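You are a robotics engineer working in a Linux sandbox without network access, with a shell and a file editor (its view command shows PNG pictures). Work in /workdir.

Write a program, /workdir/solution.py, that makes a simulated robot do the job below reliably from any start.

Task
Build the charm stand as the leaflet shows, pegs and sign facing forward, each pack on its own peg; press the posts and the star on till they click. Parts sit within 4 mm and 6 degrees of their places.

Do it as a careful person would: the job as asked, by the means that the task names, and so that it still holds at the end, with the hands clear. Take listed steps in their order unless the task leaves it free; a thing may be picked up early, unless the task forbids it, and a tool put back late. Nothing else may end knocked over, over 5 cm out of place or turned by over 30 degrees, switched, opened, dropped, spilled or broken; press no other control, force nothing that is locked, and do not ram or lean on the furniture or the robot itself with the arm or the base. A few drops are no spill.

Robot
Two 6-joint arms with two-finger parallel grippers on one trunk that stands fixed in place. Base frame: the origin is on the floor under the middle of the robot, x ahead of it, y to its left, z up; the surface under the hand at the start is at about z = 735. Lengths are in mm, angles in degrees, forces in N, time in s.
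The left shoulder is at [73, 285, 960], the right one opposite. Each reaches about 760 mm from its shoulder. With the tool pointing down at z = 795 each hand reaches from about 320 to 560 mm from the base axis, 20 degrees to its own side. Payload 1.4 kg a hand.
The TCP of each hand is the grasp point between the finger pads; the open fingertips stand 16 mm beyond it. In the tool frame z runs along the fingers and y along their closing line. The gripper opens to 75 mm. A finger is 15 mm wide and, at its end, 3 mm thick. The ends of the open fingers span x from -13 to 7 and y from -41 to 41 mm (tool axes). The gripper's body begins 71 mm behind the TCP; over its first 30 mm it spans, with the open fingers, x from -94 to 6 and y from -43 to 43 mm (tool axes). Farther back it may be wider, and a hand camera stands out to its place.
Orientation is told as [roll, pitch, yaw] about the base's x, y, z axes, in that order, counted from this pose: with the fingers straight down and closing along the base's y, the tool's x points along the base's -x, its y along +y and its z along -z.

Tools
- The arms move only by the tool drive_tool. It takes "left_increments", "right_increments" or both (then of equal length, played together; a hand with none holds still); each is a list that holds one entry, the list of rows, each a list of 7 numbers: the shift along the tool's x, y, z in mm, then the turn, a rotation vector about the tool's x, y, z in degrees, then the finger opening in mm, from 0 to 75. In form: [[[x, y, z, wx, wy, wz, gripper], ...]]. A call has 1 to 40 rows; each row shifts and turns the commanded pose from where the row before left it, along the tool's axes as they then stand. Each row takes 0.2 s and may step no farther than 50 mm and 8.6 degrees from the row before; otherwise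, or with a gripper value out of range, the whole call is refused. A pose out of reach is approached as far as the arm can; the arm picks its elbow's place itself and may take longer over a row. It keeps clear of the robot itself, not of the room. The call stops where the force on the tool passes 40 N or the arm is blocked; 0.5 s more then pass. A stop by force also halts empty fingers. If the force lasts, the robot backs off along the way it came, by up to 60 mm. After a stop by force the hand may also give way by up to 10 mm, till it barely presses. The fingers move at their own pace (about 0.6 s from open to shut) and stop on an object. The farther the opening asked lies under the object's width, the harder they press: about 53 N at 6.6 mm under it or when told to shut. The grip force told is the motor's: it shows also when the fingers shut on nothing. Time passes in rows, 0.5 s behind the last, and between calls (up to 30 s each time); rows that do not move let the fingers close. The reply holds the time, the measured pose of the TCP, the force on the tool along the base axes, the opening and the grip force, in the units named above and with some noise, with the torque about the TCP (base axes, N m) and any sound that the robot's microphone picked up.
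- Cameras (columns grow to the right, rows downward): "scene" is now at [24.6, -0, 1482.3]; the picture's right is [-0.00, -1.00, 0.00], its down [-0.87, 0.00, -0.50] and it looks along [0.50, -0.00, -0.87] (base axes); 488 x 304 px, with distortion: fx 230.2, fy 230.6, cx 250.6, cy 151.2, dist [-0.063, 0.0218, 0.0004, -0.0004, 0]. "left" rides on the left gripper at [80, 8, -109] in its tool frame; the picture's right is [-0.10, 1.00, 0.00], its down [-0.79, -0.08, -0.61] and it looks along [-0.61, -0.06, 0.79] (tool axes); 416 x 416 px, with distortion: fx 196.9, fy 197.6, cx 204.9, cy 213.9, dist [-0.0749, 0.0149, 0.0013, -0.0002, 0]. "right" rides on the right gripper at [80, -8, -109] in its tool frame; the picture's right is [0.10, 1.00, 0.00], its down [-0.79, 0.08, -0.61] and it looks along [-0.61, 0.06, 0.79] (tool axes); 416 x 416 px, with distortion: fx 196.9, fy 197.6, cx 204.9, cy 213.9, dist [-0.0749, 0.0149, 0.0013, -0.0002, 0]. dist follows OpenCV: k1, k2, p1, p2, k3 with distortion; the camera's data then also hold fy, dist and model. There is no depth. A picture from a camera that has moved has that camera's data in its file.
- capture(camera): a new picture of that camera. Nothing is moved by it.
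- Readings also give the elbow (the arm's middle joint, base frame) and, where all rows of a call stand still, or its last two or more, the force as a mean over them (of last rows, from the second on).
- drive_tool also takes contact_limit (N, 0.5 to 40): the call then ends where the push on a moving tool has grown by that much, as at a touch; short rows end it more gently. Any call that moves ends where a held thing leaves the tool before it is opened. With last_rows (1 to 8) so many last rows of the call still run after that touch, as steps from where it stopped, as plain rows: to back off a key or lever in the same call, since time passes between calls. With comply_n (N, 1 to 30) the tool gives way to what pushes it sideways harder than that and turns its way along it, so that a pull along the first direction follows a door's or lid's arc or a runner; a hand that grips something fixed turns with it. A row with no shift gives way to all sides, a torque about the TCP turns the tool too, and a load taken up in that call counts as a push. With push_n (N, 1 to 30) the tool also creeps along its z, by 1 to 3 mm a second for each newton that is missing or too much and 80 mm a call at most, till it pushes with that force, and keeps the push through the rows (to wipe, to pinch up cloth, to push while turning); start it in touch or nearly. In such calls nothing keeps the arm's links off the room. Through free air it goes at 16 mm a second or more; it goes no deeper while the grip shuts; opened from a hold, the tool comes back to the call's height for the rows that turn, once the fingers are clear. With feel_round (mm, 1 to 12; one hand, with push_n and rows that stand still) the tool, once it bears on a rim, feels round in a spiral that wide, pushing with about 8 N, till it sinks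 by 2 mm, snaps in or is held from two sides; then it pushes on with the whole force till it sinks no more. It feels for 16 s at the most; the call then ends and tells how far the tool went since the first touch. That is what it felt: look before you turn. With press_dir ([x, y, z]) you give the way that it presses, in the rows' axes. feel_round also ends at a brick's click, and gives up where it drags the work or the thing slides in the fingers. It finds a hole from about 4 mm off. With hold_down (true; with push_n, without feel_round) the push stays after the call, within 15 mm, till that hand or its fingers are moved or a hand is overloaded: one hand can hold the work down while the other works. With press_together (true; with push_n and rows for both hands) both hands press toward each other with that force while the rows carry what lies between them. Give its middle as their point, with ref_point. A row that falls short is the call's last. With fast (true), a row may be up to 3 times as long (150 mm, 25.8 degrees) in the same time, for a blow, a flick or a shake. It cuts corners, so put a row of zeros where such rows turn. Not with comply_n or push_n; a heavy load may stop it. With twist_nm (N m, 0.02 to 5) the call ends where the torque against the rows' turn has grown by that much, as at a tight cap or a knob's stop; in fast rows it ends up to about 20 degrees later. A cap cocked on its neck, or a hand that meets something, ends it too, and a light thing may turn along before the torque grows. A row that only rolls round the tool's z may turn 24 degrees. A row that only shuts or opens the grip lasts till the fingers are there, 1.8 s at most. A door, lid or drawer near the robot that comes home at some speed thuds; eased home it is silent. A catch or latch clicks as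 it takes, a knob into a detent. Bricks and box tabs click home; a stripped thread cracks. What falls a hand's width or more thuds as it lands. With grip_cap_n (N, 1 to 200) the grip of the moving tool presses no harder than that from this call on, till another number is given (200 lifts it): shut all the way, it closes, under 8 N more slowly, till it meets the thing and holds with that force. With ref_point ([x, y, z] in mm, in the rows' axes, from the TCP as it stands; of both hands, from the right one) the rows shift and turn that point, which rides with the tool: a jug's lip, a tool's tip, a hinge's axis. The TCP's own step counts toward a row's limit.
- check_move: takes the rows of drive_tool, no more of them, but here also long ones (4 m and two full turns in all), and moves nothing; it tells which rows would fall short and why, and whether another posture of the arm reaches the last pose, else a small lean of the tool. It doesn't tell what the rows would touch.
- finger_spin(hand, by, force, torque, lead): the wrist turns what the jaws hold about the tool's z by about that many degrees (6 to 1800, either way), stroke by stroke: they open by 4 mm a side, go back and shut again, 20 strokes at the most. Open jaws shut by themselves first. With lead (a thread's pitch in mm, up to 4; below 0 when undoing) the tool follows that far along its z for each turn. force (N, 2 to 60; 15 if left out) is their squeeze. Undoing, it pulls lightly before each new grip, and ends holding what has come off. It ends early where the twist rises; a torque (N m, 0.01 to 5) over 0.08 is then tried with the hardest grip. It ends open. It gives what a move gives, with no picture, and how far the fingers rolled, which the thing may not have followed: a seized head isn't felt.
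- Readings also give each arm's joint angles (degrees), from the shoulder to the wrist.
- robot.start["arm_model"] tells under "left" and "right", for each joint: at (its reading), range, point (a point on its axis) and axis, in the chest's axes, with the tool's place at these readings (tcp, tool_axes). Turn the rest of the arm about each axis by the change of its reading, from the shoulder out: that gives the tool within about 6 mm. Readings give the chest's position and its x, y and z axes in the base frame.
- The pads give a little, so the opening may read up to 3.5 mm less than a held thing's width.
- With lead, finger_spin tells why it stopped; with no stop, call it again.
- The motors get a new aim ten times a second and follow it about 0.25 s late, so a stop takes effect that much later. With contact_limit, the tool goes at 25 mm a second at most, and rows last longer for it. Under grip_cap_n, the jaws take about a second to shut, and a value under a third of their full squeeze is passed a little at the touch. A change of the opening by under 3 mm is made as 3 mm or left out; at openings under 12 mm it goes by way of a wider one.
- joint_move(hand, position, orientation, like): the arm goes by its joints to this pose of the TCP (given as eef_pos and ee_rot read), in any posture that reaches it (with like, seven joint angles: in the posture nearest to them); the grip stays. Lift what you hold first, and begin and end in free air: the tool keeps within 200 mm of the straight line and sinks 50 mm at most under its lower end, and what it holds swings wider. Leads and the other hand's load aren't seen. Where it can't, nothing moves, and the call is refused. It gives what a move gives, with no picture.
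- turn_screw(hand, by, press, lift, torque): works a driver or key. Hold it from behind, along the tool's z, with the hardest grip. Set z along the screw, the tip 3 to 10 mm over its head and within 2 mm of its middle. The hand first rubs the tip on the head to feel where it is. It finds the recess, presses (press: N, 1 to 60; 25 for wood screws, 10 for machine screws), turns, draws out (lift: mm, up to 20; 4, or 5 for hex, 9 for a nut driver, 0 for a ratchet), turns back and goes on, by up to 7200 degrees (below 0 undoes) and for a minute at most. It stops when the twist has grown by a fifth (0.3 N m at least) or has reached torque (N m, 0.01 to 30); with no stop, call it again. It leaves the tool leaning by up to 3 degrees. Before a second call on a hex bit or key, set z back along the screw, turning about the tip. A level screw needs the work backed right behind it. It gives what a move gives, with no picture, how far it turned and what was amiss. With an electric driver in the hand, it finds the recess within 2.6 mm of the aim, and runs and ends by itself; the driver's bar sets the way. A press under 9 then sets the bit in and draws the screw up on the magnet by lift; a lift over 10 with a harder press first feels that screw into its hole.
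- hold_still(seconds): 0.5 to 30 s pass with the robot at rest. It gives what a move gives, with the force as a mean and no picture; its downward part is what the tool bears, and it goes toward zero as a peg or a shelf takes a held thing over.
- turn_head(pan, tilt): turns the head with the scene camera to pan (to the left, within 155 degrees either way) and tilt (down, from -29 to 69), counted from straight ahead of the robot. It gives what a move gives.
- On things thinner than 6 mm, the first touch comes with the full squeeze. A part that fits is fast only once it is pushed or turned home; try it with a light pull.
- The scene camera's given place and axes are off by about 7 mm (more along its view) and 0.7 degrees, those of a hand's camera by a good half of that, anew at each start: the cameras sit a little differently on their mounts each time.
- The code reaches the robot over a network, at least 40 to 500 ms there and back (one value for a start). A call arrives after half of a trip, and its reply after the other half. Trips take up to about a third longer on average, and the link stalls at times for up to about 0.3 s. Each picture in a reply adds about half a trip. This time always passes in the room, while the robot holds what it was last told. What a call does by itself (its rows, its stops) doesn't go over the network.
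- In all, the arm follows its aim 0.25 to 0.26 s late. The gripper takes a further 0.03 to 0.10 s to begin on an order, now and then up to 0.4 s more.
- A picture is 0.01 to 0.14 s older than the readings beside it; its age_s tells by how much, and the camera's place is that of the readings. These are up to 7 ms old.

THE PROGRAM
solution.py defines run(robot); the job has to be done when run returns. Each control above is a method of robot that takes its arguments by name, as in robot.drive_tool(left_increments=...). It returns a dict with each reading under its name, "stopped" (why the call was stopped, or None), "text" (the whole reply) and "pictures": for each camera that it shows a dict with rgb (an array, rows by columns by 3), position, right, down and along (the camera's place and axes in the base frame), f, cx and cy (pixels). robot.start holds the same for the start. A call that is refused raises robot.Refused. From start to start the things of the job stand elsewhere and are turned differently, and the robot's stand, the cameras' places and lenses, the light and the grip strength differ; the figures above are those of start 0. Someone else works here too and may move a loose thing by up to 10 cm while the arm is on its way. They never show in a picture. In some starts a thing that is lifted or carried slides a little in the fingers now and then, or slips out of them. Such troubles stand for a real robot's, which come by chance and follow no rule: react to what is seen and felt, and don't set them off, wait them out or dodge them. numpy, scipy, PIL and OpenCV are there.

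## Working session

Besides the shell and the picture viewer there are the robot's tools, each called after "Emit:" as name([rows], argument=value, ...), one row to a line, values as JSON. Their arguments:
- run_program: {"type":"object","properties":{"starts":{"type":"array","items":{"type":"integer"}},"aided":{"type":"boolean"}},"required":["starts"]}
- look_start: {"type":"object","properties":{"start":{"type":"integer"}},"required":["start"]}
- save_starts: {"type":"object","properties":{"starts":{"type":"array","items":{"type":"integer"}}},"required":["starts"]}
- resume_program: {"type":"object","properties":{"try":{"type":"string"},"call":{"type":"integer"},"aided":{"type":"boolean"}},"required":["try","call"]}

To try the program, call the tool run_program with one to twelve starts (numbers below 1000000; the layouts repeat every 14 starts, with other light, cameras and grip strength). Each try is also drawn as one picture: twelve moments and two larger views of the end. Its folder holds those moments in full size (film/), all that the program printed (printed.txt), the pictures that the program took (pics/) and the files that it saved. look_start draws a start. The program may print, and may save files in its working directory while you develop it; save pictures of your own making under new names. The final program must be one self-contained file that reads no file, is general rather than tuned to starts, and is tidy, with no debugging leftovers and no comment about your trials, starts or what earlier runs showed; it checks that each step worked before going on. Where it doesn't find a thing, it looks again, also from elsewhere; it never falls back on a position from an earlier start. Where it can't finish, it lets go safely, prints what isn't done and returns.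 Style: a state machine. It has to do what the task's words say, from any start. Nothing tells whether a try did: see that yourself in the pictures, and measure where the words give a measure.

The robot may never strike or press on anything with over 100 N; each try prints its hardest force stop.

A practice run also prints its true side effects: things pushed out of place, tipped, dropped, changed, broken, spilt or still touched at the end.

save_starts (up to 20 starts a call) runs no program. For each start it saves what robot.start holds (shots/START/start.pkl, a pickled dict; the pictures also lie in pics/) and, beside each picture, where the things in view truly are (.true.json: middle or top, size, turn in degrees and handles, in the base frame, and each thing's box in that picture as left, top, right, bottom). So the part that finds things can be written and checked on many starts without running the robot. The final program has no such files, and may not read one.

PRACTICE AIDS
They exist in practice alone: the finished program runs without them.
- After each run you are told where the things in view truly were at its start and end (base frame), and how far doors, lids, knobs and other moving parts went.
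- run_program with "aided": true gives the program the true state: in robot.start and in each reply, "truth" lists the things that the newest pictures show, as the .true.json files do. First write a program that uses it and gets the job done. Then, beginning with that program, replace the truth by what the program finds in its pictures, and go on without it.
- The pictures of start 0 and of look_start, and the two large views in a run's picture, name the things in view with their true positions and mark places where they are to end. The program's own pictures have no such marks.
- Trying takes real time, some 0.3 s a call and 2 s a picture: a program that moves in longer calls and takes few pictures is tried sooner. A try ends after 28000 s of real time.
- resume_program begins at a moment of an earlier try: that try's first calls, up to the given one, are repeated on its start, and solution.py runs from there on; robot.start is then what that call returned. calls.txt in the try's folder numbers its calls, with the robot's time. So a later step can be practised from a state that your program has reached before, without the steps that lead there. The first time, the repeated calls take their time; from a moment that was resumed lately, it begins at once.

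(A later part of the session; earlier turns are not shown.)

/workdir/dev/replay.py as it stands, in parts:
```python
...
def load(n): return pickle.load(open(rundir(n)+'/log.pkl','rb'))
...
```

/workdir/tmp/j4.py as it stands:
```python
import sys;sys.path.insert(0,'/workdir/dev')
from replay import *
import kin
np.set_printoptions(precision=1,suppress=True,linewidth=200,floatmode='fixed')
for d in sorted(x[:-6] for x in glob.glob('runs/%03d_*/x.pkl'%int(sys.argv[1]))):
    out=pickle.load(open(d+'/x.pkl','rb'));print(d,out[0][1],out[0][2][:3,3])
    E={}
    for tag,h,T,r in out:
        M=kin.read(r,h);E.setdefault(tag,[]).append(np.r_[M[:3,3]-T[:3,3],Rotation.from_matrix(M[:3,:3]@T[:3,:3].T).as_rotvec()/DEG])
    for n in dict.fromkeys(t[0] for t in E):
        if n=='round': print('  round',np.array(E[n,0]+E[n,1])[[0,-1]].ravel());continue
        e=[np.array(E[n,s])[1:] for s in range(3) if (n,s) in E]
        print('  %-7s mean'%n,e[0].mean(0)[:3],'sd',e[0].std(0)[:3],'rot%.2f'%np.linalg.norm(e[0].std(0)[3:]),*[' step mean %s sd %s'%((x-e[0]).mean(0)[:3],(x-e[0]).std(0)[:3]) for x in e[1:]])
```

```bash
cd /workdir && cat src/b_vision.py; cat dev/hooks*.py | head -150; cat dev/build.py
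```

```text
from a_base import *  # dev


# ---------------------------------------------------------------- pictures

# Each colour is a stretch in (log red/green, log blue/green), counted from the mat's colour.
COLOURS = {'mat': [(0.03, -0.04), (-0.08, 0.1)], 'white': [(0.11, -0.14), (0.15, -0.19)],
           'wood': [(0.23, -0.33), (0.42, -0.66)], 'gold': [(0.24, -0.48), (0.36, -1.0)],
           'yellow': [(0.28, -0.65), (0.42, -2.0)], 'red': [(0.85, 0.02), (1.9, 0.2)],
           'pink': [(0.32, -0.03), (0.75, 0.08)], 'purple': [(0.22, 0.2), (0.55, 0.65)],
           'blue': [(-0.24, 0.26), (-0.9, 0.65)], 'teal': [(-0.25, -0.13), (-1.0, -0.14)],
           'green': [(-0.14, -0.33), (-0.7, -0.8)]}
DIRECTIONS = 12

Marks = namedtuple('Marks', 'points along edge weight spots share')
Fit = namedtuple('Fit', 'pose covariance edges colour share')


class Picture:
    """One camera picture, with its lens and the maps that models are scored on."""

    def __init__(self, data):
        self.focal = np.array([data['f'], data.get('fy', data['f'])])
        self.middle = np.array([data['cx'], data['cy']])
        self.lens = np.array(data['dist'], float)
        u, _, v = np.linalg.svd(np.array([data['right'], data['down'], data['along']]).T)
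        self.given = frame(*(u @ v).T, data['position'])
        rgb = np.asarray(data['rgb'], np.float32)
        self.size = np.array(rgb.shape[1::-1])
        self.light = 255 * (rgb / 255) ** 2.2
        self.log = np.log(rgb + 10)
        self.chroma = cv2.GaussianBlur(self.log[..., [0, 2]] - self.log[..., [1]], (0, 0), 0.6)
        self.mat = None
        self.maps = {}

    def project(self, points):
        depth = np.maximum(points[..., 2], 1e-3)
        x, y = points[..., 0] / depth, points[..., 1] / depth
        r2 = np.minimum(x * x + y * y, 4)
        k1, k2, p1, p2, k3 = self.lens
        gain = 1 + r2 * (k1 + r2 * (k2 + r2 * k3))
        return np.stack([x * gain + 2 * p1 * x * y + p2 * (r2 + 2 * x * x),
                         y * gain + p1 * (r2 + 2 * y * y) + 2 * p2 * x * y], -1) * self.focal + self.middle

    def on_plane(self, camera, pixels, z):
        """Where the pixels' rays meet the level plane at that height; far away if they don't."""
        flat = (np.asarray(pixels, float) - self.middle) / self.focal
        rays = at_height(cv2.undistortPoints(flat[:, None], np.eye(3), self.lens)[:, 0], 1) @ camera[:3, :3].T
        return camera[:3, 3] + rays * (abs(camera[2, 3] - z) / np.maximum(-rays[:, 2], 1e-3))[:, None]

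    def shows(self, points):
        pixels = self.project(points)
        return (points[:, 2] > 20) & (pixels > 4).all(1) & (pixels < self.size - 5).all(1)

    def lookup(self, layers, pixels, layer=0, outside=0.25):
        at = np.round(pixels).astype(int)
        inside = (at >= 0).all(-1) & (at < self.size).all(-1)
        at = np.clip(at, 0, self.size - 1)
        return np.where(inside, layers[layer, at[..., 1], at[..., 0]], outside)

    def edge_maps(self, blur):
        """For each direction, how clearly an edge lies across it (0 to 1)."""
        if 'edges' not in self.maps:
            grey = self.log.mean(2, keepdims=True)
            smooth = cv2.GaussianBlur(0.6 * grey + 1.6 * (self.log - grey), (0, 0), 0.7)
            dx, dy = cv2.Sobel(smooth, -1, 1, 0) / 8, cv2.Sobel(smooth, -1, 0, 1) / 8
            xx, xy, yy = (dx * dx).sum(2), (dx * dy).sum(2), (dy * dy).sum(2)
            self.maps['edges'] = []
            for angle in np.arange(DIRECTIONS, dtype=np.float32) * np.float32(np.pi / DIRECTIONS):
                c, s = np.cos(angle), np.sin(angle)
                power = np.maximum(xx * c * c + 2 * xy * c * s + yy * s * s, 0)
                power *= (power / (xx + yy + 1e-9)) ** 6
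                self.maps['edges'].append(power / (power + 0.035 ** 2))
        if blur not in self.maps:
            layers = np.array([cv2.GaussianBlur(layer, (0, 0), blur) for layer in self.maps['edges']])
            self.maps[blur] = np.minimum(layers * (1 + blur ** 2 / 2) ** 0.5, 1)
        return self.maps[blur]

    def colour_map(self, colour, blur=0.5):
        """How well each pixel agrees with a colour, against the colour that suits it best (0 to 1)."""
        if 'misfits' not in self.maps:
            chroma, misfits = self.chroma - self.mat.astype(np.float32), {}
            for name, ends in COLOURS.items():
                a, b = np.float32(ends)
                t = np.clip((chroma - a) @ (b - a) / ((b - a) @ (b - a)), 0, 1)
                misfits[name] = np.linalg.norm(chroma - a - t[..., None] * (b - a), axis=2)
            least = np.min(list(misfits.values()), 0)
            self.maps['misfits'] = {name: misfit - least for name, misfit in misfits.items()}
        if (colour, blur) not in self.maps:
            agreement = np.exp(-(self.maps['misfits'][colour] / 0.09) ** 2)
            self.maps[colour, blur] = cv2.GaussianBlur(agreement, (0, 0), blur)[None]
        return self.maps[colour, blur]

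    def nearest_edges(self, pixels, normals, reach):
        """Offset along each normal to the edge found there, and that edge's contrast."""
        steps = np.arange(-reach - 1, reach + 1.01, 0.5)
        profile = 0
        for aside in (-1, 0, 1):
            at = (pixels + aside * normals[:, ::-1] * (-1, 1))[:, None] + normals[:, None] * steps[:, None]
            profile = profile + cv2.remap(self.light, np.float32(at), None, cv2.INTER_CUBIC,
                                          borderMode=cv2.BORDER_REPLICATE) / 3
        slope = np.linalg.norm(profile[:, 3:] - profile[:, :-3], axis=2) / 1.5
        slope = slope / np.sqrt(np.maximum(profile.mean((1, 2)), 8) / 60)[:, None]
        steps = (steps[3:] + steps[:-3])[1:-1] / 2
        before, here, after = slope[:, :-2], slope[:, 1:-1], slope[:, 2:]
        merit = ((here >= before) & (here > after)) * np.minimum(here, 15) * np.exp(-0.5 * (steps / (0.6 * reach)) ** 2)
        best = np.arange(len(pixels)), merit.argmax(1)
        a, b, c = before[best], here[best], after[best]
        found = merit[best] > 0
        return found * (steps[best[1]] + 0.25 * (a - c) / np.minimum(a - 2 * b + c, -1e-6)), found * b


def screens(body, seen_from, grow=0.0):
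    """A body's pieces as planes in a camera's frame, for telling what they hide."""
    planes = body.pieces @ inv(seen_from)
    planes[..., 3] -= grow
    return planes


def hidden(points, planes):
    if not len(planes) or not len(points):
        return np.zeros(len(points), bool)
    rate = np.tensordot(points, planes[..., :3], (1, 2))
    crossing = -planes[..., 3] / np.where(abs(rate) < 1e-9, 1e-9, rate)
    enter = np.where(rate < 0, crossing, 0).max(2)
    leave = np.where(rate >= 0, crossing, 1).min(2)
    return (np.maximum(enter, 0) < np.minimum(leave, 1)).any(1)


def visible_marks(picture, body, seen, others, step):
    """Points on the body's edges, `step` pixels apart, and its spots, as far as the camera sees them."""
    a, b, normal, other_normal, rounded = np.split(body.edges, [3, 6, 9, 12], 1)
    view = inv(seen)[:3, 3] - (a + b) / 2
    facing, other_facing = (normal * view).sum(1), (other_normal * view).sum(1)
    outline = facing * other_facing < 0
    shown = np.where(rounded[:, 0] > 0, outline, np.maximum(facing, other_facing) > 0)
    length = np.linalg.norm(picture.project(place(seen, a)) - picture.project(place(seen, b)), axis=1)
    counts = np.clip(np.round(length / step), 1, 80).astype(int) * shown
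    edge = np.repeat(np.arange(len(counts)), counts)
    fraction = (np.arange(len(edge)) - np.repeat(np.cumsum(counts) - counts, counts) + 0.5) / counts[edge]
    points = a[edge] + (b - a)[edge] * fraction[:, None]
    own = ~hidden(place(seen, points), screens(body, seen, -0.15))
    points, edge = points[own], edge[own]
    weight = np.where(outline[edge], 1.0, 0.4) * np.minimum(length / np.maximum(counts, 1) / step, 1)[edge]
    spots = body.spots.reshape(-1, 3)
    every = place(seen, np.r_[points, spots])
    clear = picture.shows(every)
    clear[clear] = ~hidden(every[clear], others)
    clear, clear_spots = clear[:len(points)], clear[len(points):]
    return Marks(points[clear], unit(b - a)[edge[clear]], edge[clear], weight[clear], spots[clear_spots],
                 weight[clear].sum() / max(weight.sum(), 1e-6))


def pixel_motion(picture, seen, points):
    """Pixels of points on a body, and how they change with a twist of that body."""
    pixels = picture.project(place(seen, points))
    shift = np.stack([picture.project(place(seen, points + 0.01 * axis)) - pixels for axis in np.eye(3)], -1) / 0.01
    return pixels, np.concatenate([shift, np.cross(points[:, None], shift)], -1)


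def edge_normals(picture, seen, marks):
    along = picture.project(place(seen, marks.points + 0.1 * marks.along)) - picture.project(place(seen, marks.points))
    return unit(along)[:, ::-1] * (1, -1)


def agreement(picture, colour, marks, normals, pixels, blur):
    """Edge and colour scores for sets of pixels, which hold the edge points first and then the spots."""
    count = len(marks.points)
    direction = np.round(np.arctan2(normals[:, 1], normals[:, 0]) / np.pi * DIRECTIONS).astype(int) % DIRECTIONS
    edges = picture.lookup(picture.edge_maps(blur), pixels[..., :count, :], direction) @ marks.weight / marks.weight.sum()
    if not len(marks.spots):
        return edges, np.full_like(edges, 0.5)
    return edges, picture.lookup(picture.colour_map(colour, blur), pixels[..., count:, :]).mean(-1)


def search_pose(picture, colour, marks, seen, covariance, random):
    """The best twist of the body within its uncertainty, by shrinking clouds of samples."""
    pixels, motion = pixel_motion(picture, seen, np.r_[marks.points, marks.spots])
    root = np.linalg.cholesky(covariance)
    motion = motion @ root
    doubt = np.linalg.norm(motion, axis=(1, 2)).mean()
    if doubt < 0.8:
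        return np.zeros(6)
    normals = edge_normals(picture, seen, marks)
    cloud = random.normal(size=(int(np.clip(300 * doubt, 400, 4000)), 6))
    for blur in [b for b in (4.0, 4.0, 2.5, 2.5, 1.5, 1.5, 0.7, 0.7) if b < max(doubt / 1.5, 1.6)]:
        edges, hue = agreement(picture, colour, marks, normals, pixels + np.tensordot(cloud, motion, (1, 2)), blur)
        best = cloud[np.argsort(0.003 * (cloud ** 2).sum(1) - edges - 0.4 * hue)[:30]]
        cloud = np.r_[best, np.repeat(best, 16, 0) + random.normal(size=(480, 6)) * min(0.8 * blur / doubt, 0.5)]
    return root @ best[0]


def fit_body(picture, body, colour, seen, covariance, others, random):
    """Fits a body to a picture from its expected pose in the camera's frame; None if too little shows."""
    size = picture.focal[0] * body.radius / np.linalg.norm(place(seen, body.centre))
    marks = visible_marks(picture, body, seen, others, np.clip(size / 12, 2, 8))
    if marks.weight.sum() < 6:
        return None
    twist = search_pose(picture, colour, marks, seen, covariance, random)
    prior = np.linalg.inv(covariance)
    for reach in (3, 2, 1.5, 1.5):
        fitted = twisted(seen, twist)
        marks = visible_marks(picture, body, fitted, others, 2)
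        if marks.weight.sum() < 6:
            return None
        pixels, motion = pixel_motion(picture, fitted, marks.points)
        normals = edge_normals(picture, fitted, marks)
        offsets, contrast = picture.nearest_edges(pixels, normals, reach)
        slope = np.einsum('ni,nij->nj', normals, motion)
        shared_error = 0.15 ** 2 + 0.2 ** 2 * (slope[:, :3] ** 2).sum(1)
        change = np.zeros(6)
        for _ in range(4):
            misfit = (offsets - slope @ change) / (reach / 4)
            weight = marks.weight ** 0.5 * contrast ** 2 / (contrast ** 2 + 36) / (1 + misfit ** 2) ** 2 / 0.4 ** 2
            if reach < 2:
                weight /= 1 + shared_error * np.bincount(marks.edge, weight)[marks.edge]
            information = prior + slope.T @ (slope * weight[:, None])
            change = np.linalg.solve(information, slope.T @ (weight * offsets) - prior @ twist)
        twist = twist_between(seen, twisted(fitted, change))
    fitted = twisted(seen, twist)
    pixels = picture.project(place(fitted, np.r_[marks.points, marks.spots]))
    return Fit(fitted, np.linalg.inv(information), *agreement(picture, colour, marks, normals, pixels, 0.7), marks.share)


def merit(fit):
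    return -1.0 if fit is None else fit.edges + 0.4 * fit.colour


def convincing(fit):
    return fit is not None and fit.edges > 0.3 and fit.colour > 0.3 and merit(fit) > 0.6


def rough_places(picture, camera, body, colour, rests, taken, inside):
    """Likely poses of a body that rests on the table in one of the given ways, best first."""
    rows, columns = np.nonzero((picture.colour_map(colour, 1.0)[0] > 0.45) & ~taken)
    if not len(rows):
        return []
    free = np.float32(~taken)[None]
    found = []
    for rest, yaws in rests:
        middle = place(rest, body.spots.mean(0))
        cell = np.clip(body.radius / 20, 3, 10)
        seeds = picture.on_plane(camera, np.c_[columns, rows], TABLE + middle[2])
        seeds = np.unique(np.round(seeds[inside(seeds), :2] / cell), axis=0) * cell
        tiles = np.unique(seeds // 150, axis=0, return_inverse=True)[1].ravel()
        for tile, yaw in itertools.product(np.unique(tiles), yaws):
            spots = at_height(seeds[tiles == tile], TABLE)
            centre = spots.mean(0)
            turned = pose(centre, yaw * Z) @ pose(-middle * (1, 1, 0)) @ rest
            seen = inv(camera) @ turned
            size = picture.focal[0] * body.radius / np.linalg.norm(seen[:3, 3])
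            marks = visible_marks(picture, body, seen, [], max(size / 6, 2.5))
            if marks.weight.sum() < 4:
                continue
            points = place(seen, np.r_[marks.points, marks.spots]) + ((spots - centre) @ camera[:3, :3])[:, None]
            pixels = picture.project(points)
            edges, hue = agreement(picture, colour, marks, edge_normals(picture, seen, marks), pixels, 1.5)
            score = edges + 0.6 * hue - 0.25 * (1 - picture.lookup(free, pixels).mean(-1))
            found += [(score[i], pose(spots[i] - centre) @ turned) for i in np.argsort(-score)[:3]]
    found.sort(key=lambda entry: -entry[0])
    chosen = []
    for _, candidate in found[:150]:
        near = [apart(candidate, other) for other in chosen]
        if not any(d < 6 and a < 20 for d, a in near) and sum(d < 15 for d, _ in near) < 4:
            chosen.append(candidate)
            if len(chosen) == 10:
                break
    return chosen
import builtins
for n in 'note note_drive note_creep note_before note_picture'.split(): setattr(builtins,n,lambda *a,**k:None)
"""python3 dev/build.py [final] [extra.py]"""
import sys,glob,re
final='final' in sys.argv
out=[]
for f in sorted(glob.glob('/workdir/src/[a-z]_*.py')):
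    dedent=None
    for l in open(f).read().split('\n'):
        if re.match(r'from [a-z]_\w+ import \*',l): continue
        if final and l.rstrip().endswith('# dev'):
            if l.strip().startswith('try:'): dedent=True
            if l.strip().startswith('finally:'): dedent=None
            continue
        out.append(l[4:] if final and dedent else l)
s=re.sub(r'\n{4,}','\n\n\n','\n'.join(out)).rstrip()+'\n'
if not final:
    s+=open('/workdir/dev/notes_hook.py').read()
    for a in sys.argv[1:]: s+='\n'+open(a).read()
open('/workdir/solution.py','w').write(s);compile(s,'solution.py','exec');print(len(s.split('\n')),'lines')
```

```bash
cd /workdir && cat dev/notes_hook.py; cat dev/replay.py; cat dev/truth.py; cat tmp/x2.py; ls; ls runs 2>/dev/null | tail; ls tmp
```

```text
# ---- dev hooks
import sys as _sys, time as _time, pickle as _pickle, traceback as _tb
_N = {'calls': 0, 'log': [], 'out': None, 't0': 0, 'time': 0, 'truth': None}
np.set_printoptions(precision=1, suppress=True, linewidth=200)


class _Robot:
    def __init__(s, r):
        s._r = r; s.start = r.start; s.Refused = r.Refused

    def __getattr__(s, k):
        f = getattr(s._r, k)
        def g(**kw):
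            o = f(**kw); _N['calls'] += 1; _N['time'] = o.get('time', _N['time']); _N['truth'] = o.get('truth'); _N['last'] = o
            return o
        return g


def _fmt(a):
    if type(a).__name__ == 'Access':
        t = a.at @ a.grip.tool
        r = Rotation.from_matrix(t[:3, :3] @ FINGERS_DOWN[:3, :3].T).as_euler('xyz', degrees=True)
        return '<%s w%g at%s pitch%d yaw%d open%d back%s c%.1f>' % (a.hand, a.grip.width, t[:3, 3].round(), -r[1], r[2], a.opening, a.back.round(), a.cost)
    if isinstance(a, np.ndarray) and a.shape == (4, 4):
        return '%s/%.0f' % (a[:3, 3], yaw_of(a))
    if isinstance(a, (float, np.floating)):
        return '%.2f' % a
    if type(a) is tuple:
        return '(' + ' '.join(map(_fmt, a)) + ')'
    if type(a).__name__ == 'Seat':
        return '%s%d@%d' % (a.kind, a.tier, a.y)
    return str(a)


def note(*a):
    if _N['out']:
        print('%d %.0f' % (_N['calls'], _N['time']), *map(_fmt, a), file=_N['out'], flush=True)


def start_notes(robot):
    _N.update(calls=0, log=[], out=open('out.txt', 'w'), t0=_time.time(), c0=_time.process_time())
    return _Robot(robot)


def end_notes():
    note('real', _time.time() - _N['t0'], 'cpu', _time.process_time() - _N['c0'])
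    if _sys.exc_info()[0]: note(_tb.format_exc())
    _pickle.dump(_N['log'], open('log.pkl', 'wb'))


def note_drive(arm, reply, rows, options):
    extra = {k: v for k, v in reply.items() if not k.startswith(('left', 'right', 'chest', 'head')) and k not in ('text', 'time', 'truth', 'pictures') and v}
    if extra: note('   reply', extra)
    _N['log'].append(dict(kind='drive', call=_N['calls'], hand=arm.hand, aim=arm.aim, joints=arm.joints, rows=rows, options=options, reply={k: v for k, v in reply.items() if k != 'truth'}))


def note_creep(ahead, aside, turn, arm):
    note('   creep', ahead, aside, turn, arm.bearing)


def _snap(job):
    b = job.belief
    return dict(state=b.state.copy(), cov=b.covariance.copy(), joints=dict(b.joints), opening=dict(b.opening), mats=dict(b.mats),
                parts=[(p.kind, p.colour, b.parts.index(p.carrier) if isinstance(p.carrier, Part) else p.carrier, p.local, p.misses, p.seat and tuple(p.seat)) for p in b.parts])


def note_before(job, picture, jumps):
    _N['before'] = _snap(job); _N['jumps'] = {job.parts.index(p): j for p, j in jumps.items()}


def note_picture(job, picture):
    b = job.belief; after = _snap(job); after['cov'] = None
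    data = dict(_N['last']['pictures'][picture.camera]); data['rgb'] = cv2.imencode('.png', data['rgb'])[1]
    _N['log'].append(dict(kind='pic', call=_N['calls'], camera=picture.camera, data=data, before=_N['before'], jumps=_N['jumps'], after=after, truth=_N['truth'],
                          fits=[p.fit and (p.fit.edges, p.fit.colour, p.fit.share) for p in b.parts]))
    note('  pic', picture.camera, ' '.join('%s%s:%d/%d/%d' % ('*' * (job.parts.index(p) in _N['jumps']), str(p)[:4].strip(), p.fit.edges * 100, p.fit.colour * 100, p.fit.share * 100) + '!' * (not convincing(p.fit))
                                          for p in b.known() if p.fit and (job.parts.index(p) in _N['jumps'] or p.kind == 'foot' or not convincing(p.fit) and p.fit.share > .3)))
"""python3 dev/replay.py run "[calls]" scale ncols [crop] [raw] -> tmp/a.png"""
import sys,glob,pickle,importlib;sys.path[:0]=['/workdir/src','/workdir/dev']
import hooks_off
from f_job import *
np.set_printoptions(precision=2,suppress=True,linewidth=200)
def rundir(n): return sorted(glob.glob('/workdir/runs/%03d_start%s'%(int(str(n).split(':')[0]),(str(n)+':*').split(':')[1])))[0]
def load(n): return pickle.load(open(rundir(n)+'/log.pkl','rb'))
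def restore(s):
    parts=[Part(k,c) for k,c,*_ in s['parts']];B=Belief(parts);B.state=s['state'].copy()
    if s['cov'] is not None: B.covariance=s['cov'].copy()
    B.joints=dict(s['joints']);B.opening=dict(s['opening']);B.mats=dict(s['mats'])
    for p,(k,c,car,loc,m,*se) in zip(parts,s['parts']): p.seat=se and se[0] and Seat(*se[0]) or None;p.carrier=parts[car] if isinstance(car,int) else car;p.local=loc;p.misses=m
    return B
def data(e):
    d=dict(e['data']);d['rgb']=cv2.imdecode(d['rgb'],1);return d
def draw(B,pic,rgb,k=3,raw=False):
    im=cv2.resize(np.ascontiguousarray(rgb[:,:,::-1]),None,fx=k,fy=k,interpolation=cv2.INTER_CUBIC);cam=B.camera_slope(pic)[0]
    for p in [] if raw else B.known():
        seen=inv(cam)@B.where(p);m=visible_marks(pic,p.body,seen,B.others(pic,[p],p.body,seen),6/k)
        for u in pic.project(place(seen,m.points)):
            x,y=np.round((u+.5)*k-.5).astype(int);d=1+(k>1.6);im[y:y+d,x:x+d]=(0,0,255) if p.kind!='pack' else (0,255,0)
    return im
def sheet(ims,nc):
    h=max(i.shape[0] for i in ims);w=max(i.shape[1] for i in ims)
    ims=[cv2.copyMakeBorder(i,0,h-i.shape[0],0,w-i.shape[1],0) for i in ims]
    while len(ims)%nc: ims.append(ims[0]*0)
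    cv2.imwrite('/workdir/tmp/a.png',np.vstack([np.hstack(ims[i:i+nc]) for i in range(0,len(ims),nc)]))
if __name__=='__main__':
    L={e['call']:e for e in load(sys.argv[1]) if e['kind']=='pic'};k=float(sys.argv[3]);ims=[]
    crop=eval(sys.argv[5]) if len(sys.argv)>5 else (0,130,416,416)
    for c in eval(sys.argv[2]):
        if c not in L: continue
        e=L[c];B=restore(e['after']);d=data(e);im=draw(B,B.prepare(d,e['camera']),d['rgb'],k,'raw' in sys.argv)
        if e['camera']!='scene': im=im[::-1,::-1]
        l,t,r,b=(np.array(crop if e['camera']!='scene' or len(sys.argv)>5 else (36,0,452,286))*k).astype(int);im=np.ascontiguousarray(im[t:b,l:r])
        cv2.putText(im,str(c),(4,18),0,.7,(0,255,255),2);ims.append(im)
    sheet(ims,int(sys.argv[4]))
"""python3 dev/truth.py run name -> changes of the true pose of things with that name"""
import sys;sys.path.insert(0,'/workdir/dev')
from replay import *
L=load(sys.argv[1]);last=None
for e in L:
    if e['kind']=='pic' and e['truth']:
        t=[(x['centre'],x['yaw'],x['tilt']) for x in e['truth'] if sys.argv[2] in x['name']]
        if t and t!=last: print(e['call'],t);last=t
def run(robot):
    out=[];rng=np.random.default_rng(1)
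    key=round(float(robot.start['pictures']['scene']['f']),2)
    import os
    k=int(os.getcwd().rstrip('/').split('start')[-1]) if 'start' in os.getcwd() else int(key*100)%6
    h,p,pitch,yaw,way=[('right',(512,62,890),29,0,-Z),('right',(446,-213,890),30,90,-Z),('left',(464,-62,890),29,-90,-Z),('right',(460,-102,985),22,0,-Z),
               ('left',(585,303,860),37,-30,-Z),('right',(409,-97,880),37,0,X)][k%6]
    T0=pose(p,yaw*Z)@pose(turn=-pitch*Y)@FINGERS_DOWN
    def jm(h,T):
        r=Rotation.from_matrix(T[:3,:3]@FINGERS_DOWN[:3,:3].T).as_euler('xyz',degrees=True)
        return robot.joint_move(hand=h,position=[float(v) for v in T[:3,3]],orientation=[float(v) for v in r])
    cur=[T0]
    def go(tag,Ts,still=1):
        rows=[]
        for T in Ts:
            rows.append([*map(float,twist_between(cur[0],T)/np.repeat([1,DEG],3)),75.]);cur[0]=T
        r=robot.drive_tool(**{h+'_increments':[rows+[[0,0,0,0,0,0,75.]]*still]})
        out.append((tag,h,cur[0],{k:v for k,v in r.items() if k.startswith(h) or k=='time'}))
    o=other_hand(h);jm(o,PARKED[o]);jm(h,pose(40*Z)@T0)
    b=np.array([.15,.35,.35,.6,.55,.5])
    geo=[.35,.25,.17,.11,.07,.035,.015]
    def ramp(T,D,fr): return [pose(-way*D*(1-c))@T for c in np.cumsum(fr)]
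    def jd(T,amps,sg):
        q=inverse(h,T)[0];return [forward(h,q+sg*b*a).tool[0] for a in amps]
    sg=np.sign(inverse(h,pose(way)@T0)[0]-inverse(h,T0)[0])
    def pre(T,D,fr):
        q=inverse(h,T)[0];d=q-inverse(h,pose(-way*D)@T)[0];d=sg*np.maximum(abs(d),3*b)
        return [forward(h,q-d*(1-c)).tool[0] for c in np.cumsum(fr)]
    P={'3row':(lambda T:ramp(T,10,[0,0,.25,.5,.25]),[.5,.5]),
       '5row':(lambda T:ramp(T,10,[0,0]+[.2]*5),[1/3]*3),
       'geo':(lambda T:ramp(T,10,[0,0]+geo),geo),
       'slow':(lambda T:ramp(T,8,[0,0]+[.1]*10),[1/8]*8),
       'pre5':(lambda T:pre(T,10,[0,0]+[.2]*5),[1/3]*3),
       'pregeo':(lambda T:pre(T,10,[0,0]+geo),geo),
       'dith':(lambda T:jd(T,[3,-2.6,2.3,-2,1.75,-1.5,1.3,-1.1,.9,-.7,0],sg),None),
       'dith2':(lambda T:jd(T,[2.4,2.4,-1.8,-1.8,1.4,1.4,-1.1,-1.1,.8,.8,-.6,-.6,0],sg),None)}
    for name,(f,fr) in P.items():
        cur[0]=T0;jm(h,T0)
        for i in range(9):
            T=pose(T0[:3,3]+rng.uniform(-1.5,1.5,3),rng.uniform(-.4,.4,3))@pose(-T0[:3,3])@T0
            go((name,0),f(T))
            for s in (1,2):
                T=pose(4*way)@T
                go((name,s),ramp(T,4,fr) if fr else f(T)[4:])
    cur[0]=T0;jm(h,T0);go(('round',0),[pose(5*Z)@T0,T0])
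    for j in range(5): go(('round',1),[cur[0]@pose((0,.04*(i+1),0),(0,0,.04*(i+1))) for i in range(39)])
    _pickle.dump(out,open('x.pkl','wb'))
dev
pics
runs
shots
solution.py
src
start0
tmp
013_start0
013_start12
013_start5
013_start7
014_start0
014_start1
014_start2
014_start3
014_start4
014_start5
a.png
b.png
ba1.pkl
ba2.2.pkl
cal0.pkl
cal13.pkl
cal3.pkl
col.pkl
exp.py
f_job_old.py
fing.py
fing2.py
fing3.py
j1.py
j2.py
j3.py
j4.py
moves.pkl
o1
o2
play.py
poses004.pkl
rect.py
t.py
t1.py
t2.py
t3.py
t4.py
t4b.py
t5.py
t6.py
t7.py
x1.py
x2.py
```

```bash
cd /workdir && python3 - <<'E'
import sys;sys.path.insert(0,'dev')
from replay import *
L=load('13:5')
P=[e for e in L if e['kind']=='pic' and e['truth']]
for x in P[-3]['truth']: print(x)
E
grep -nE "move|sits|SETBACK|LOST|rethink|line_up" runs/013_start5/out.txt | tail -60 | cut -c1-220; python3 tmp/j4.py 14 | tail -70
```

```text
{'name': 'peg rail', 'centre': [484.0, -50.0, 826.0], 'size': [250.0, 64.0, 14.0], 'yaw': -90.0, 'tilt': 2, 'foot_top_z': [818.0, 834.0]}
{'name': 'red bear pack', 'centre': [474.0, 16.0, 802.0], 'size': [40.0, 18.0, 66.0], 'yaw': -90.0, 'tilt': 2, 'foot_top_z': [768.0, 835.0]}
{'name': 'yellow bear pack', 'centre': [474.0, -50.0, 802.0], 'size': [40.0, 18.0, 66.0], 'yaw': -90.0, 'tilt': 2, 'foot_top_z': [768.0, 835.0]}
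{'name': 'blue bear pack', 'centre': [474.0, -116.0, 802.0], 'size': [40.0, 18.0, 66.0], 'yaw': -90.0, 'tilt': 2, 'foot_top_z': [768.0, 835.0]}
{'name': 'peg rail', 'centre': [482.0, -49.0, 906.0], 'size': [250.0, 64.0, 14.0], 'yaw': -90.0, 'tilt': 2, 'foot_top_z': [898.0, 915.0]}
{'name': 'pink heart pack', 'centre': [473.0, 17.0, 882.0], 'size': [40.0, 18.0, 66.0], 'yaw': -90.0, 'tilt': 2, 'foot_top_z': [849.0, 916.0]}
{'name': 'purple heart pack', 'centre': [473.0, -49.0, 882.0], 'size': [40.0, 18.0, 66.0], 'yaw': -90.0, 'tilt': 2, 'foot_top_z': [849.0, 915.0]}
{'name': 'green heart pack', 'centre': [473.0, -115.0, 882.0], 'size': [40.0, 18.0, 66.0], 'yaw': -90.0, 'tilt': 1, 'foot_top_z': [848.0, 915.0]}
{'name': 'header sign', 'centre': [503.0, -49.0, 936.0], 'size': [250.0, 20.0, 44.0], 'yaw': -90.0, 'tilt': 2, 'foot_top_z': [913.0, 959.0]}
{'name': 'square post', 'centre': [504.0, 62.0, 882.0], 'size': [22.0, 22.0, 94.0], 'yaw': 0.0, 'tilt': 2, 'foot_top_z': [834.0, 929.0]}
{'name': 'square post', 'centre': [505.0, 62.0, 800.0], 'size': [22.0, 22.0, 94.0], 'yaw': -91.0, 'tilt': 0, 'foot_top_z': [753.0, 847.0]}
{'name': 'square post', 'centre': [504.0, -162.0, 880.0], 'size': [22.0, 22.0, 94.0], 'yaw': 0.0, 'tilt': 2, 'foot_top_z': [833.0, 928.0]}
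{'name': 'square post', 'centre': [505.0, -162.0, 800.0], 'size': [22.0, 22.0, 94.0], 'yaw': 0.0, 'tilt': 0, 'foot_top_z': [753.0, 847.0]}
{'name': 'star topper', 'centre': [502.0, -49.0, 979.0], 'size': [32.0, 20.0, 39.0], 'yaw': -90.0, 'tilt': 2, 'foot_top_z': [959.0, 998.0]}
{'name': 'stand foot', 'centre': [483.0, -50.0, 751.0], 'size': [260.0, 100.0, 32.0], 'yaw': -90.0, 'tilt': 0, 'foot_top_z': [735.0, 767.0]}
{'name': 'leaflet', 'centre': [802.0, 64.0, 868.0], 'size': [420.0, 193.0, 265.0], 'yaw': -88.0, 'tilt': 0, 'foot_top_z': [735.0, 1000.0]}
818:623 912 STATE rethink
819:623 912 rethink star star1@0 <right w8 at[517. -54. 980.] pitch46 yaw91 open28 back[ -1. -29.  43.] c4.9>
828:629 919 line_up [-0.4  0.1 -1. ] [-0.1 -0.  -0. ]
837:635 925 SETBACK the star does not go on
840:637 927 STATE rethink
841:637 927 rethink star star1@0 <right w8 at[514. -53. 980.] pitch46 yaw91 open28 back[ -1. -29.  43.] c6.4>
850:643 934 line_up [ 0.   0.1 -0.2] [-0.9  0.5  0.2]
858:649 941 SETBACK the star does not go on
861:651 942 STATE rethink
862:651 942 rethink star None <right w8 at[356. -65. 765.] pitch46 yaw50 open28 back[-19. -22.  43.] c0.5>
880:663 961 move star star1@0 <right w32.4 at[356. -56. 763.] pitch29 yaw-39 open52 back[-15.  13.  50.] c0.5> <right w32.4 at[509. -48. 977.] pitch31 yaw0 open52 back[-21.   0.  49.] c3.6>
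904:683 991 line_up [-1.  -0.9 -1.4] [-0.3  0.3 -0.1]
917:696 1006 SETBACK the right arm does not get to its place
920:698 1008 STATE rethink
921:698 1008 rethink star star1@0 <right w32.4 at[509. -48. 978.] pitch30 yaw0 open52 back[-20.   0.  49.] c4.8>
935:709 1022 line_up [ 0.3  0.4 -0.3] [-0.1  0.4 -0.1]
940:712 1026 SETBACK the star does not go on
943:714 1027 STATE rethink
944:714 1027 rethink star star1@0 <right w32.4 at[507. -49. 978.] pitch30 yaw0 open52 back[-21.   0.  49.] c6.3>
955:722 1036 line_up [-1.8  0.5 -1.3] [ 0.2  0.4 -0.1]
961:727 1042 line_up [-0.9  1.   1.4] [ 0.4  0.  -0.1]
966:730 1046 SETBACK the star does not go on
969:732 1048 STATE rethink
970:732 1048 rethink star None <right w32.4 at[357. -57. 763.] pitch29 yaw-39 open52 back[-15.  13.  50.] c0.5>
988:744 1066 move star star1@0 <right w8 at[356. -65. 767.] pitch37 yaw48 open28 back[-16. -18.  47.] c0.2> <right w8 at[511. -54. 981.] pitch37 yaw91 open28 back[ -1. -27.  36.] c6.8>
1008:760 1092 line_up [-0.7 -0.3 -0. ] [-0.5  0.4 -0.5]
1014:764 1098 SETBACK the star does not go on
1017:766 1100 STATE rethink
1018:766 1100 rethink star None <right w8 at[357. -63. 767.] pitch37 yaw49 open28 back[-15. -19.  47.] c0.2>
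1036:778 1118 move star star1@0 <right w8 at[357. -63. 767.] pitch37 yaw49 open28 back[-16. -19.  47.] c0.2> <right w8 at[513. -54. 981.] pitch37 yaw91 open28 back[ -1. -28.  36.] c8.4>
1058:795 1144 line_up [-0.  -0.1 -1.4] [-0.1  0.  -0.1]
1079:812 1163 sits star 1.64 [-1.3  0.1  0.7] [ 0.1 -0.6  0.2]
1084:815 1174 sits sign 1.64 [-0.6  0.4  1.1] [ 0.2 -0.4  0. ]
1085:815 1174 sits rail 0.79 [ 0.5 -0.   0.6] [ 0.  -2.4  0. ]
1086:815 1174 sits rail 1.78 [0.1 0.1 1.3] [ 0.2 -3.1  0.1]
1087:815 1174 sits red pack 1.65 [-1.2 -0.1 -0.9] [-0.  -0.2  0.8]
1088:815 1174 sits yellow pack 1.59 [-0.8 -0.4 -0.8] [-0.2 -0.6  0.1]
1089:815 1174 sits blue pack 1.17 [-0.9 -0.3 -0.8] [-0.   0.   0.1]
1090:815 1174 sits pink pack 1.06 [-0.4  0.3 -0.3] [-0.1 -0.6  0.3]
1091:815 1174 sits purple pack 1.49 [-0.7  0.2 -0.6] [-0.2 -0.6 -0.1]
1092:815 1174 sits green pack 1.29 [-0.   0.1 -0.9] [ 0.3 -0.9  0.1]
1093:815 1174 sits post 0.24 [-0.1 -0.1  0.2] [-0.1  0.  -0. ]
1094:815 1174 sits post 0.20 [-0.   0.1 -0.1] [-0.1 -0.  -0. ]
1095:815 1174 sits post 0.34 [0.  0.2 0.3] [-0.   0.1  0. ]
1096:815 1174 sits post 0.23 [-0.1 -0.1  0.2] [-0.1  0.   0. ]
1097:815 1174 sits star 1.70 [-1.3 -0.2  0.9] [ 0.1 -0.6  0.2]
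1099:816 1180 sits post 0.20 [-0.   0.1 -0.1] [-0.1 -0.  -0. ]
1100:816 1180 sits post 0.23 [-0.1 -0.1  0.2] [-0.1  0.   0. ]
1101:816 1180 sits rail 0.79 [ 0.5 -0.   0.6] [ 0.  -2.4  0. ]
1102:816 1180 sits red pack 1.65 [-1.2 -0.1 -0.9] [-0.  -0.2  0.8]
1103:816 1180 sits yellow pack 1.59 [-0.8 -0.4 -0.8] [-0.2 -0.6  0.1]
1104:816 1180 sits blue pack 1.17 [-0.9 -0.3 -0.8] [-0.   0.   0.1]
1105:816 1180 sits post 0.34 [0.  0.2 0.3] [-0.   0.1  0. ]
1106:816 1180 sits post 0.24 [-0.1 -0.1  0.2] [-0.1  0.  -0. ]
1107:816 1180 sits rail 1.78 [0.1 0.1 1.3] [ 0.2 -3.1  0.1]
1108:816 1180 sits pink pack 1.06 [-0.4  0.3 -0.3] [-0.1 -0.6  0.3]
1109:816 1180 sits purple pack 1.49 [-0.7  0.2 -0.6] [-0.2 -0.6 -0.1]
1110:816 1180 sits green pack 1.29 [-0.   0.1 -0.9] [ 0.3 -0.9  0.1]
1111:816 1180 sits sign 1.64 [-0.6  0.4  1.1] [ 0.2 -0.4  0. ]
1112:816 1180 sits star 1.70 [-1.3 -0.2  0.9] [ 0.1 -0.6  0.2]
runs/014_start1 right [ 446.0 -211.6  888.9]
  3row    mean [-0.7 -1.4  1.4] sd [0.4 0.4 0.6] rot0.33  step mean [-0.0  0.2  0.5] sd [0.5 0.4 0.5]  step mean [0.5 0.2 0.9] sd [0.3 0.5 0.5]
  5row    mean [-1.0 -1.2  0.0] sd [0.3 0.9 0.7] rot0.34  step mean [0.4 0.2 0.3] sd [0.4 0.3 0.8]  step mean [ 0.4 -0.0  0.4] sd [0.5 0.4 0.7]
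  geo     mean [-0.5  0.9  1.0] sd [0.3 0.6 0.7] rot0.34  step mean [0.1 0.1 0.7] sd [0.4 0.6 0.6]  step mean [-0.2  0.1  0.5] sd [0.6 0.5 1.0]
  slow    mean [-0.6  0.1  3.5] sd [0.4 0.7 1.3] rot0.31  step mean [ 0.1 -0.1  1.0] sd [0.2 0.6 0.5]  step mean [ 0.1 -0.2  1.4] sd [0.5 0.9 0.7]
  pre5    mean [-0.6 -0.2 -0.6] sd [0.6 0.7 1.4] rot0.36  step mean [ 0.4 -0.1  0.7] sd [0.6 0.2 0.5]  step mean [ 0.5 -0.0  0.4] sd [0.8 0.5 0.7]
  pregeo  mean [-0.7  1.7  1.2] sd [0.7 0.9 0.4] rot0.41  step mean [0.2 0.1 0.5] sd [0.6 0.3 0.6]  step mean [0.2 0.1 0.5] sd [0.7 0.4 0.4]
  dith    mean [-0.3 -0.1 -1.0] sd [0.2 0.8 0.7] rot0.31  step mean [-0.3 -0.1  0.5] sd [0.7 0.5 1.0]  step mean [-0.1 -0.1  0.9] sd [0.8 0.6 1.1]
  dith2   mean [0.3 0.4 0.7] sd [0.4 0.5 0.6] rot0.39  step mean [-0.1  0.2 -0.2] sd [0.8 0.4 0.5]  step mean [0.2 0.2 0.1] sd [0.6 0.7 0.8]
  round [ 0.2  0.1  1.2 -0.0 -0.0 -0.1  8.6 -0.3  0.8  0.0 -0.5  0.5]
runs/014_start2 left [464.0 -60.6 888.9]
  3row    mean [-1.5  1.8 -0.7] sd [0.7 0.5 2.2] rot0.39  step mean [ 0.1  0.2 -0.1] sd [0.5 0.3 0.8]  step mean [ 0.2  0.2 -0.2] sd [0.5 0.4 0.6]
  5row    mean [-1.0  1.8 -2.3] sd [0.6 0.6 1.1] rot0.35  step mean [ 0.2 -0.1  0.3] sd [0.8 0.5 1.4]  step mean [-0.1 -0.1 -0.4] sd [0.6 0.5 1.2]
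  geo     mean [-1.4  0.6 -2.1] sd [0.4 0.6 1.4] rot0.39  step mean [ 0.3 -0.1  1.0] sd [0.6 0.5 1.0]  step mean [ 0.3 -0.3  0.7] sd [0.4 0.4 0.9]
  slow    mean [-1.1  0.5  2.1] sd [0.5 0.9 2.1] rot0.42  step mean [ 0.1 -0.0  0.8] sd [0.4 0.3 1.2]  step mean [ 0.2 -0.5  1.2] sd [0.5 0.6 1.1]
  pre5    mean [-1.5 -0.1 -2.6] sd [0.6 0.7 1.8] rot0.33  step mean [-0.1 -0.1 -0.0] sd [0.4 0.5 0.5]  step mean [ 0.2 -0.5  0.7] sd [0.5 0.3 0.6]
  pregeo  mean [-1.2  1.0 -2.5] sd [0.6 0.7 1.0] rot0.35  step mean [-0.2  0.1 -0.1] sd [0.6 0.4 1.3]  step mean [-0.1 -0.2  0.2] sd [0.7 0.4 1.5]
  dith    mean [-0.2  1.1 -1.3] sd [1.4 1.1 2.0] rot0.49  step mean [ 0.9 -0.9  1.8] sd [1.8 1.8 3.1]  step mean [ 0.4 -0.2  0.7] sd [1.1 1.2 2.2]
  dith2   mean [-1.6  0.0 -1.3] sd [0.9 1.2 1.6] rot0.42  step mean [ 0.5 -0.5  1.2] sd [0.8 0.8 0.9]  step mean [ 0.1 -0.5  1.2] sd [2.0 1.5 3.1]
  round [ 1.2 -0.7  3.4 -0.3 -0.4  0.1 -9.0  1.6 -3.2  0.4  0.8  0.5]
runs/014_start3 right [ 460.0 -100.6  983.9]
  3row    mean [-1.6 -0.2 -1.5] sd [0.6 0.6 1.0] rot0.31  step mean [ 0.0  0.2 -0.6] sd [0.2 0.2 0.8]  step mean [ 0.3 -0.1 -0.6] sd [0.4 0.6 0.9]
  5row    mean [-1.4  0.1 -1.2] sd [0.3 0.5 1.1] rot0.29  step mean [-0.0 -0.2 -0.5] sd [0.4 0.4 0.8]  step mean [-0.1 -0.1 -0.5] sd [0.4 0.5 1.0]
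  geo     mean [-2.6 -0.7 -0.8] sd [0.3 0.4 1.2] rot0.32  step mean [-0.0  0.3 -0.2] sd [0.5 0.2 1.1]  step mean [-0.1  0.2 -0.4] sd [0.6 0.4 1.3]
  slow    mean [-2.5 -0.6 -1.5] sd [0.4 0.3 0.8] rot0.23  step mean [-0.2 -0.1 -1.0] sd [0.4 0.3 0.9]  step mean [ 0.0 -0.0 -1.4] sd [0.3 0.2 0.9]
  pre5    mean [-2.1 -0.1 -1.1] sd [0.7 0.4 0.4] rot0.34  step mean [-0.2  0.1  0.3] sd [0.9 0.5 0.8]  step mean [0.0 0.3 0.6] sd [0.6 0.6 0.8]
  pregeo  mean [-2.1  0.4 -3.0] sd [0.6 0.9 0.3] rot0.40  step mean [-0.1 -0.1  0.2] sd [0.4 0.3 0.5]  step mean [-0.1 -0.1 -0.1] sd [0.3 0.6 0.5]
  dith    mean [ 1.1  0.3 -1.0] sd [0.5 0.6 0.8] rot0.30  step mean [-0.4 -0.2  0.6] sd [1.3 0.5 1.6]  step mean [-0.1 -0.2  0.9] sd [0.7 0.6 1.2]
  dith2   mean [-1.2  1.1 -0.5] sd [0.8 0.8 1.0] rot0.42  step mean [ 0.1 -0.1  0.2] sd [1.0 0.5 1.2]  step mean [-0.6 -0.3 -0.9] sd [0.9 0.5 1.3]
  round [-0.5  0.2  1.0  0.0 -0.1  0.0  0.3 -8.2 -0.5 -0.5  0.2  0.5]
runs/014_start4 left [585.0 304.4 858.9]
  3row    mean [-0.8  0.2  1.7] sd [0.3 0.8 0.3] rot0.32  step mean [0.1 0.0 0.6] sd [0.4 0.3 0.5]  step mean [ 0.1 -0.0  0.5] sd [0.5 0.2 0.4]
  5row    mean [-1.1  0.2  0.9] sd [0.6 1.0 0.8] rot0.33  step mean [ 0.3 -0.2  0.4] sd [0.5 0.4 0.8]  step mean [ 0.7 -0.1  0.3] sd [0.4 0.6 0.6]
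  geo     mean [-1.5  0.2  1.9] sd [0.4 0.4 0.7] rot0.34  step mean [ 0.3 -0.0  0.1] sd [0.3 0.4 0.7]  step mean [0.2 0.1 0.5] sd [0.5 0.4 1.0]
  slow    mean [-3.0  1.4  2.1] sd [0.8 0.4 1.1] rot0.29  step mean [-0.3 -0.1  0.6] sd [0.6 0.3 1.2]  step mean [-0.2 -0.2  0.9] sd [0.5 0.4 1.3]
  pre5    mean [-1.2 -1.3  1.2] sd [0.5 0.8 1.1] rot0.32  step mean [0.5 0.0 0.4] sd [0.5 0.3 0.8]  step mean [0.6 0.2 0.3] sd [0.9 0.5 1.0]
  pregeo  mean [-1.8  1.1  2.2] sd [0.4 0.9 0.5] rot0.37  step mean [-0.2  0.2  0.0] sd [0.3 0.4 0.6]  step mean [-0.2  0.2 -0.1] sd [0.4 0.4 1.0]
  dith    mean [ 0.4 -0.4 -0.4] sd [0.4 0.7 1.1] rot0.35  step mean [-0.6  0.0  0.8] sd [1.0 0.8 1.1]  step mean [-1.3 -0.2  0.4] sd [1.2 0.5 1.3]
  dith2   mean [-0.7  0.1 -1.0] sd [1.1 1.0 1.3] rot0.35  step mean [0.7 0.2 1.2] sd [1.2 0.8 1.8]  step mean [0.4 0.1 0.6] sd [1.2 0.6 1.3]
  round [-0.3 -0.1 -1.2 -0.1 -0.0 -0.1 -6.6 -7.7 -3.6 -0.5  0.7  0.2]
runs/014_start5 right [409.0 -95.6 878.9]
  3row    mean [-0.9  0.4  0.8] sd [1.0 1.2 0.6] rot0.38  step mean [0.2 0.0 0.1] sd [0.6 0.6 0.4]  step mean [ 0.5 -0.1  0.3] sd [0.4 0.5 0.4]
  5row    mean [0.2 0.1 1.1] sd [0.8 1.1 0.5] rot0.35  step mean [ 0.5 -0.2  0.5] sd [0.3 0.4 0.4]  step mean [ 0.8 -0.1  0.6] sd [0.3 0.7 0.3]
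  geo     mean [-1.4 -0.6  0.2] sd [0.9 0.9 0.5] rot0.32  step mean [ 0.3  0.4 -0.0] sd [0.8 0.7 0.5]  step mean [0.7 0.4 0.3] sd [0.8 0.5 0.4]
  slow    mean [-1.8  0.0 -1.6] sd [1.4 0.9 0.9] rot0.39  step mean [-0.1 -0.3 -0.2] sd [0.3 0.5 0.2]  step mean [ 0.4 -0.2  0.2] sd [0.7 0.5 0.6]
  pre5    mean [1.2 1.0 2.5] sd [0.3 0.3 0.4] rot0.15  step mean [-0.2 -0.1 -0.1] sd [0.3 0.3 0.3]  step mean [-0.1 -0.1 -0.1] sd [0.2 0.2 0.2]
  pregeo  mean [0.2 0.2 0.2] sd [0.6 0.4 0.6] rot0.19  step mean [-0.6 -0.2 -0.4] sd [0.5 0.5 0.8]  step mean [-0.6 -0.2 -0.3] sd [0.3 0.5 0.7]
  dith    mean [-1.1  0.1 -0.7] sd [0.9 0.5 0.5] rot0.17  step mean [ 0.0 -0.4 -0.2] sd [1.3 0.6 1.0]  step mean [ 0.0 -0.8 -0.1] sd [0.8 0.5 0.6]
  dith2   mean [-0.1  1.1  0.0] sd [0.6 0.6 0.8] rot0.23  step mean [0.4 0.2 0.3] sd [0.6 0.7 0.7]  step mean [0.3 0.0 0.2] sd [0.8 0.4 1.0]
  round [-1.3 -0.9 -0.3 -0.4  0.4  0.5 -0.4 -7.5 -0.7 -0.4  0.1  0.4]
```

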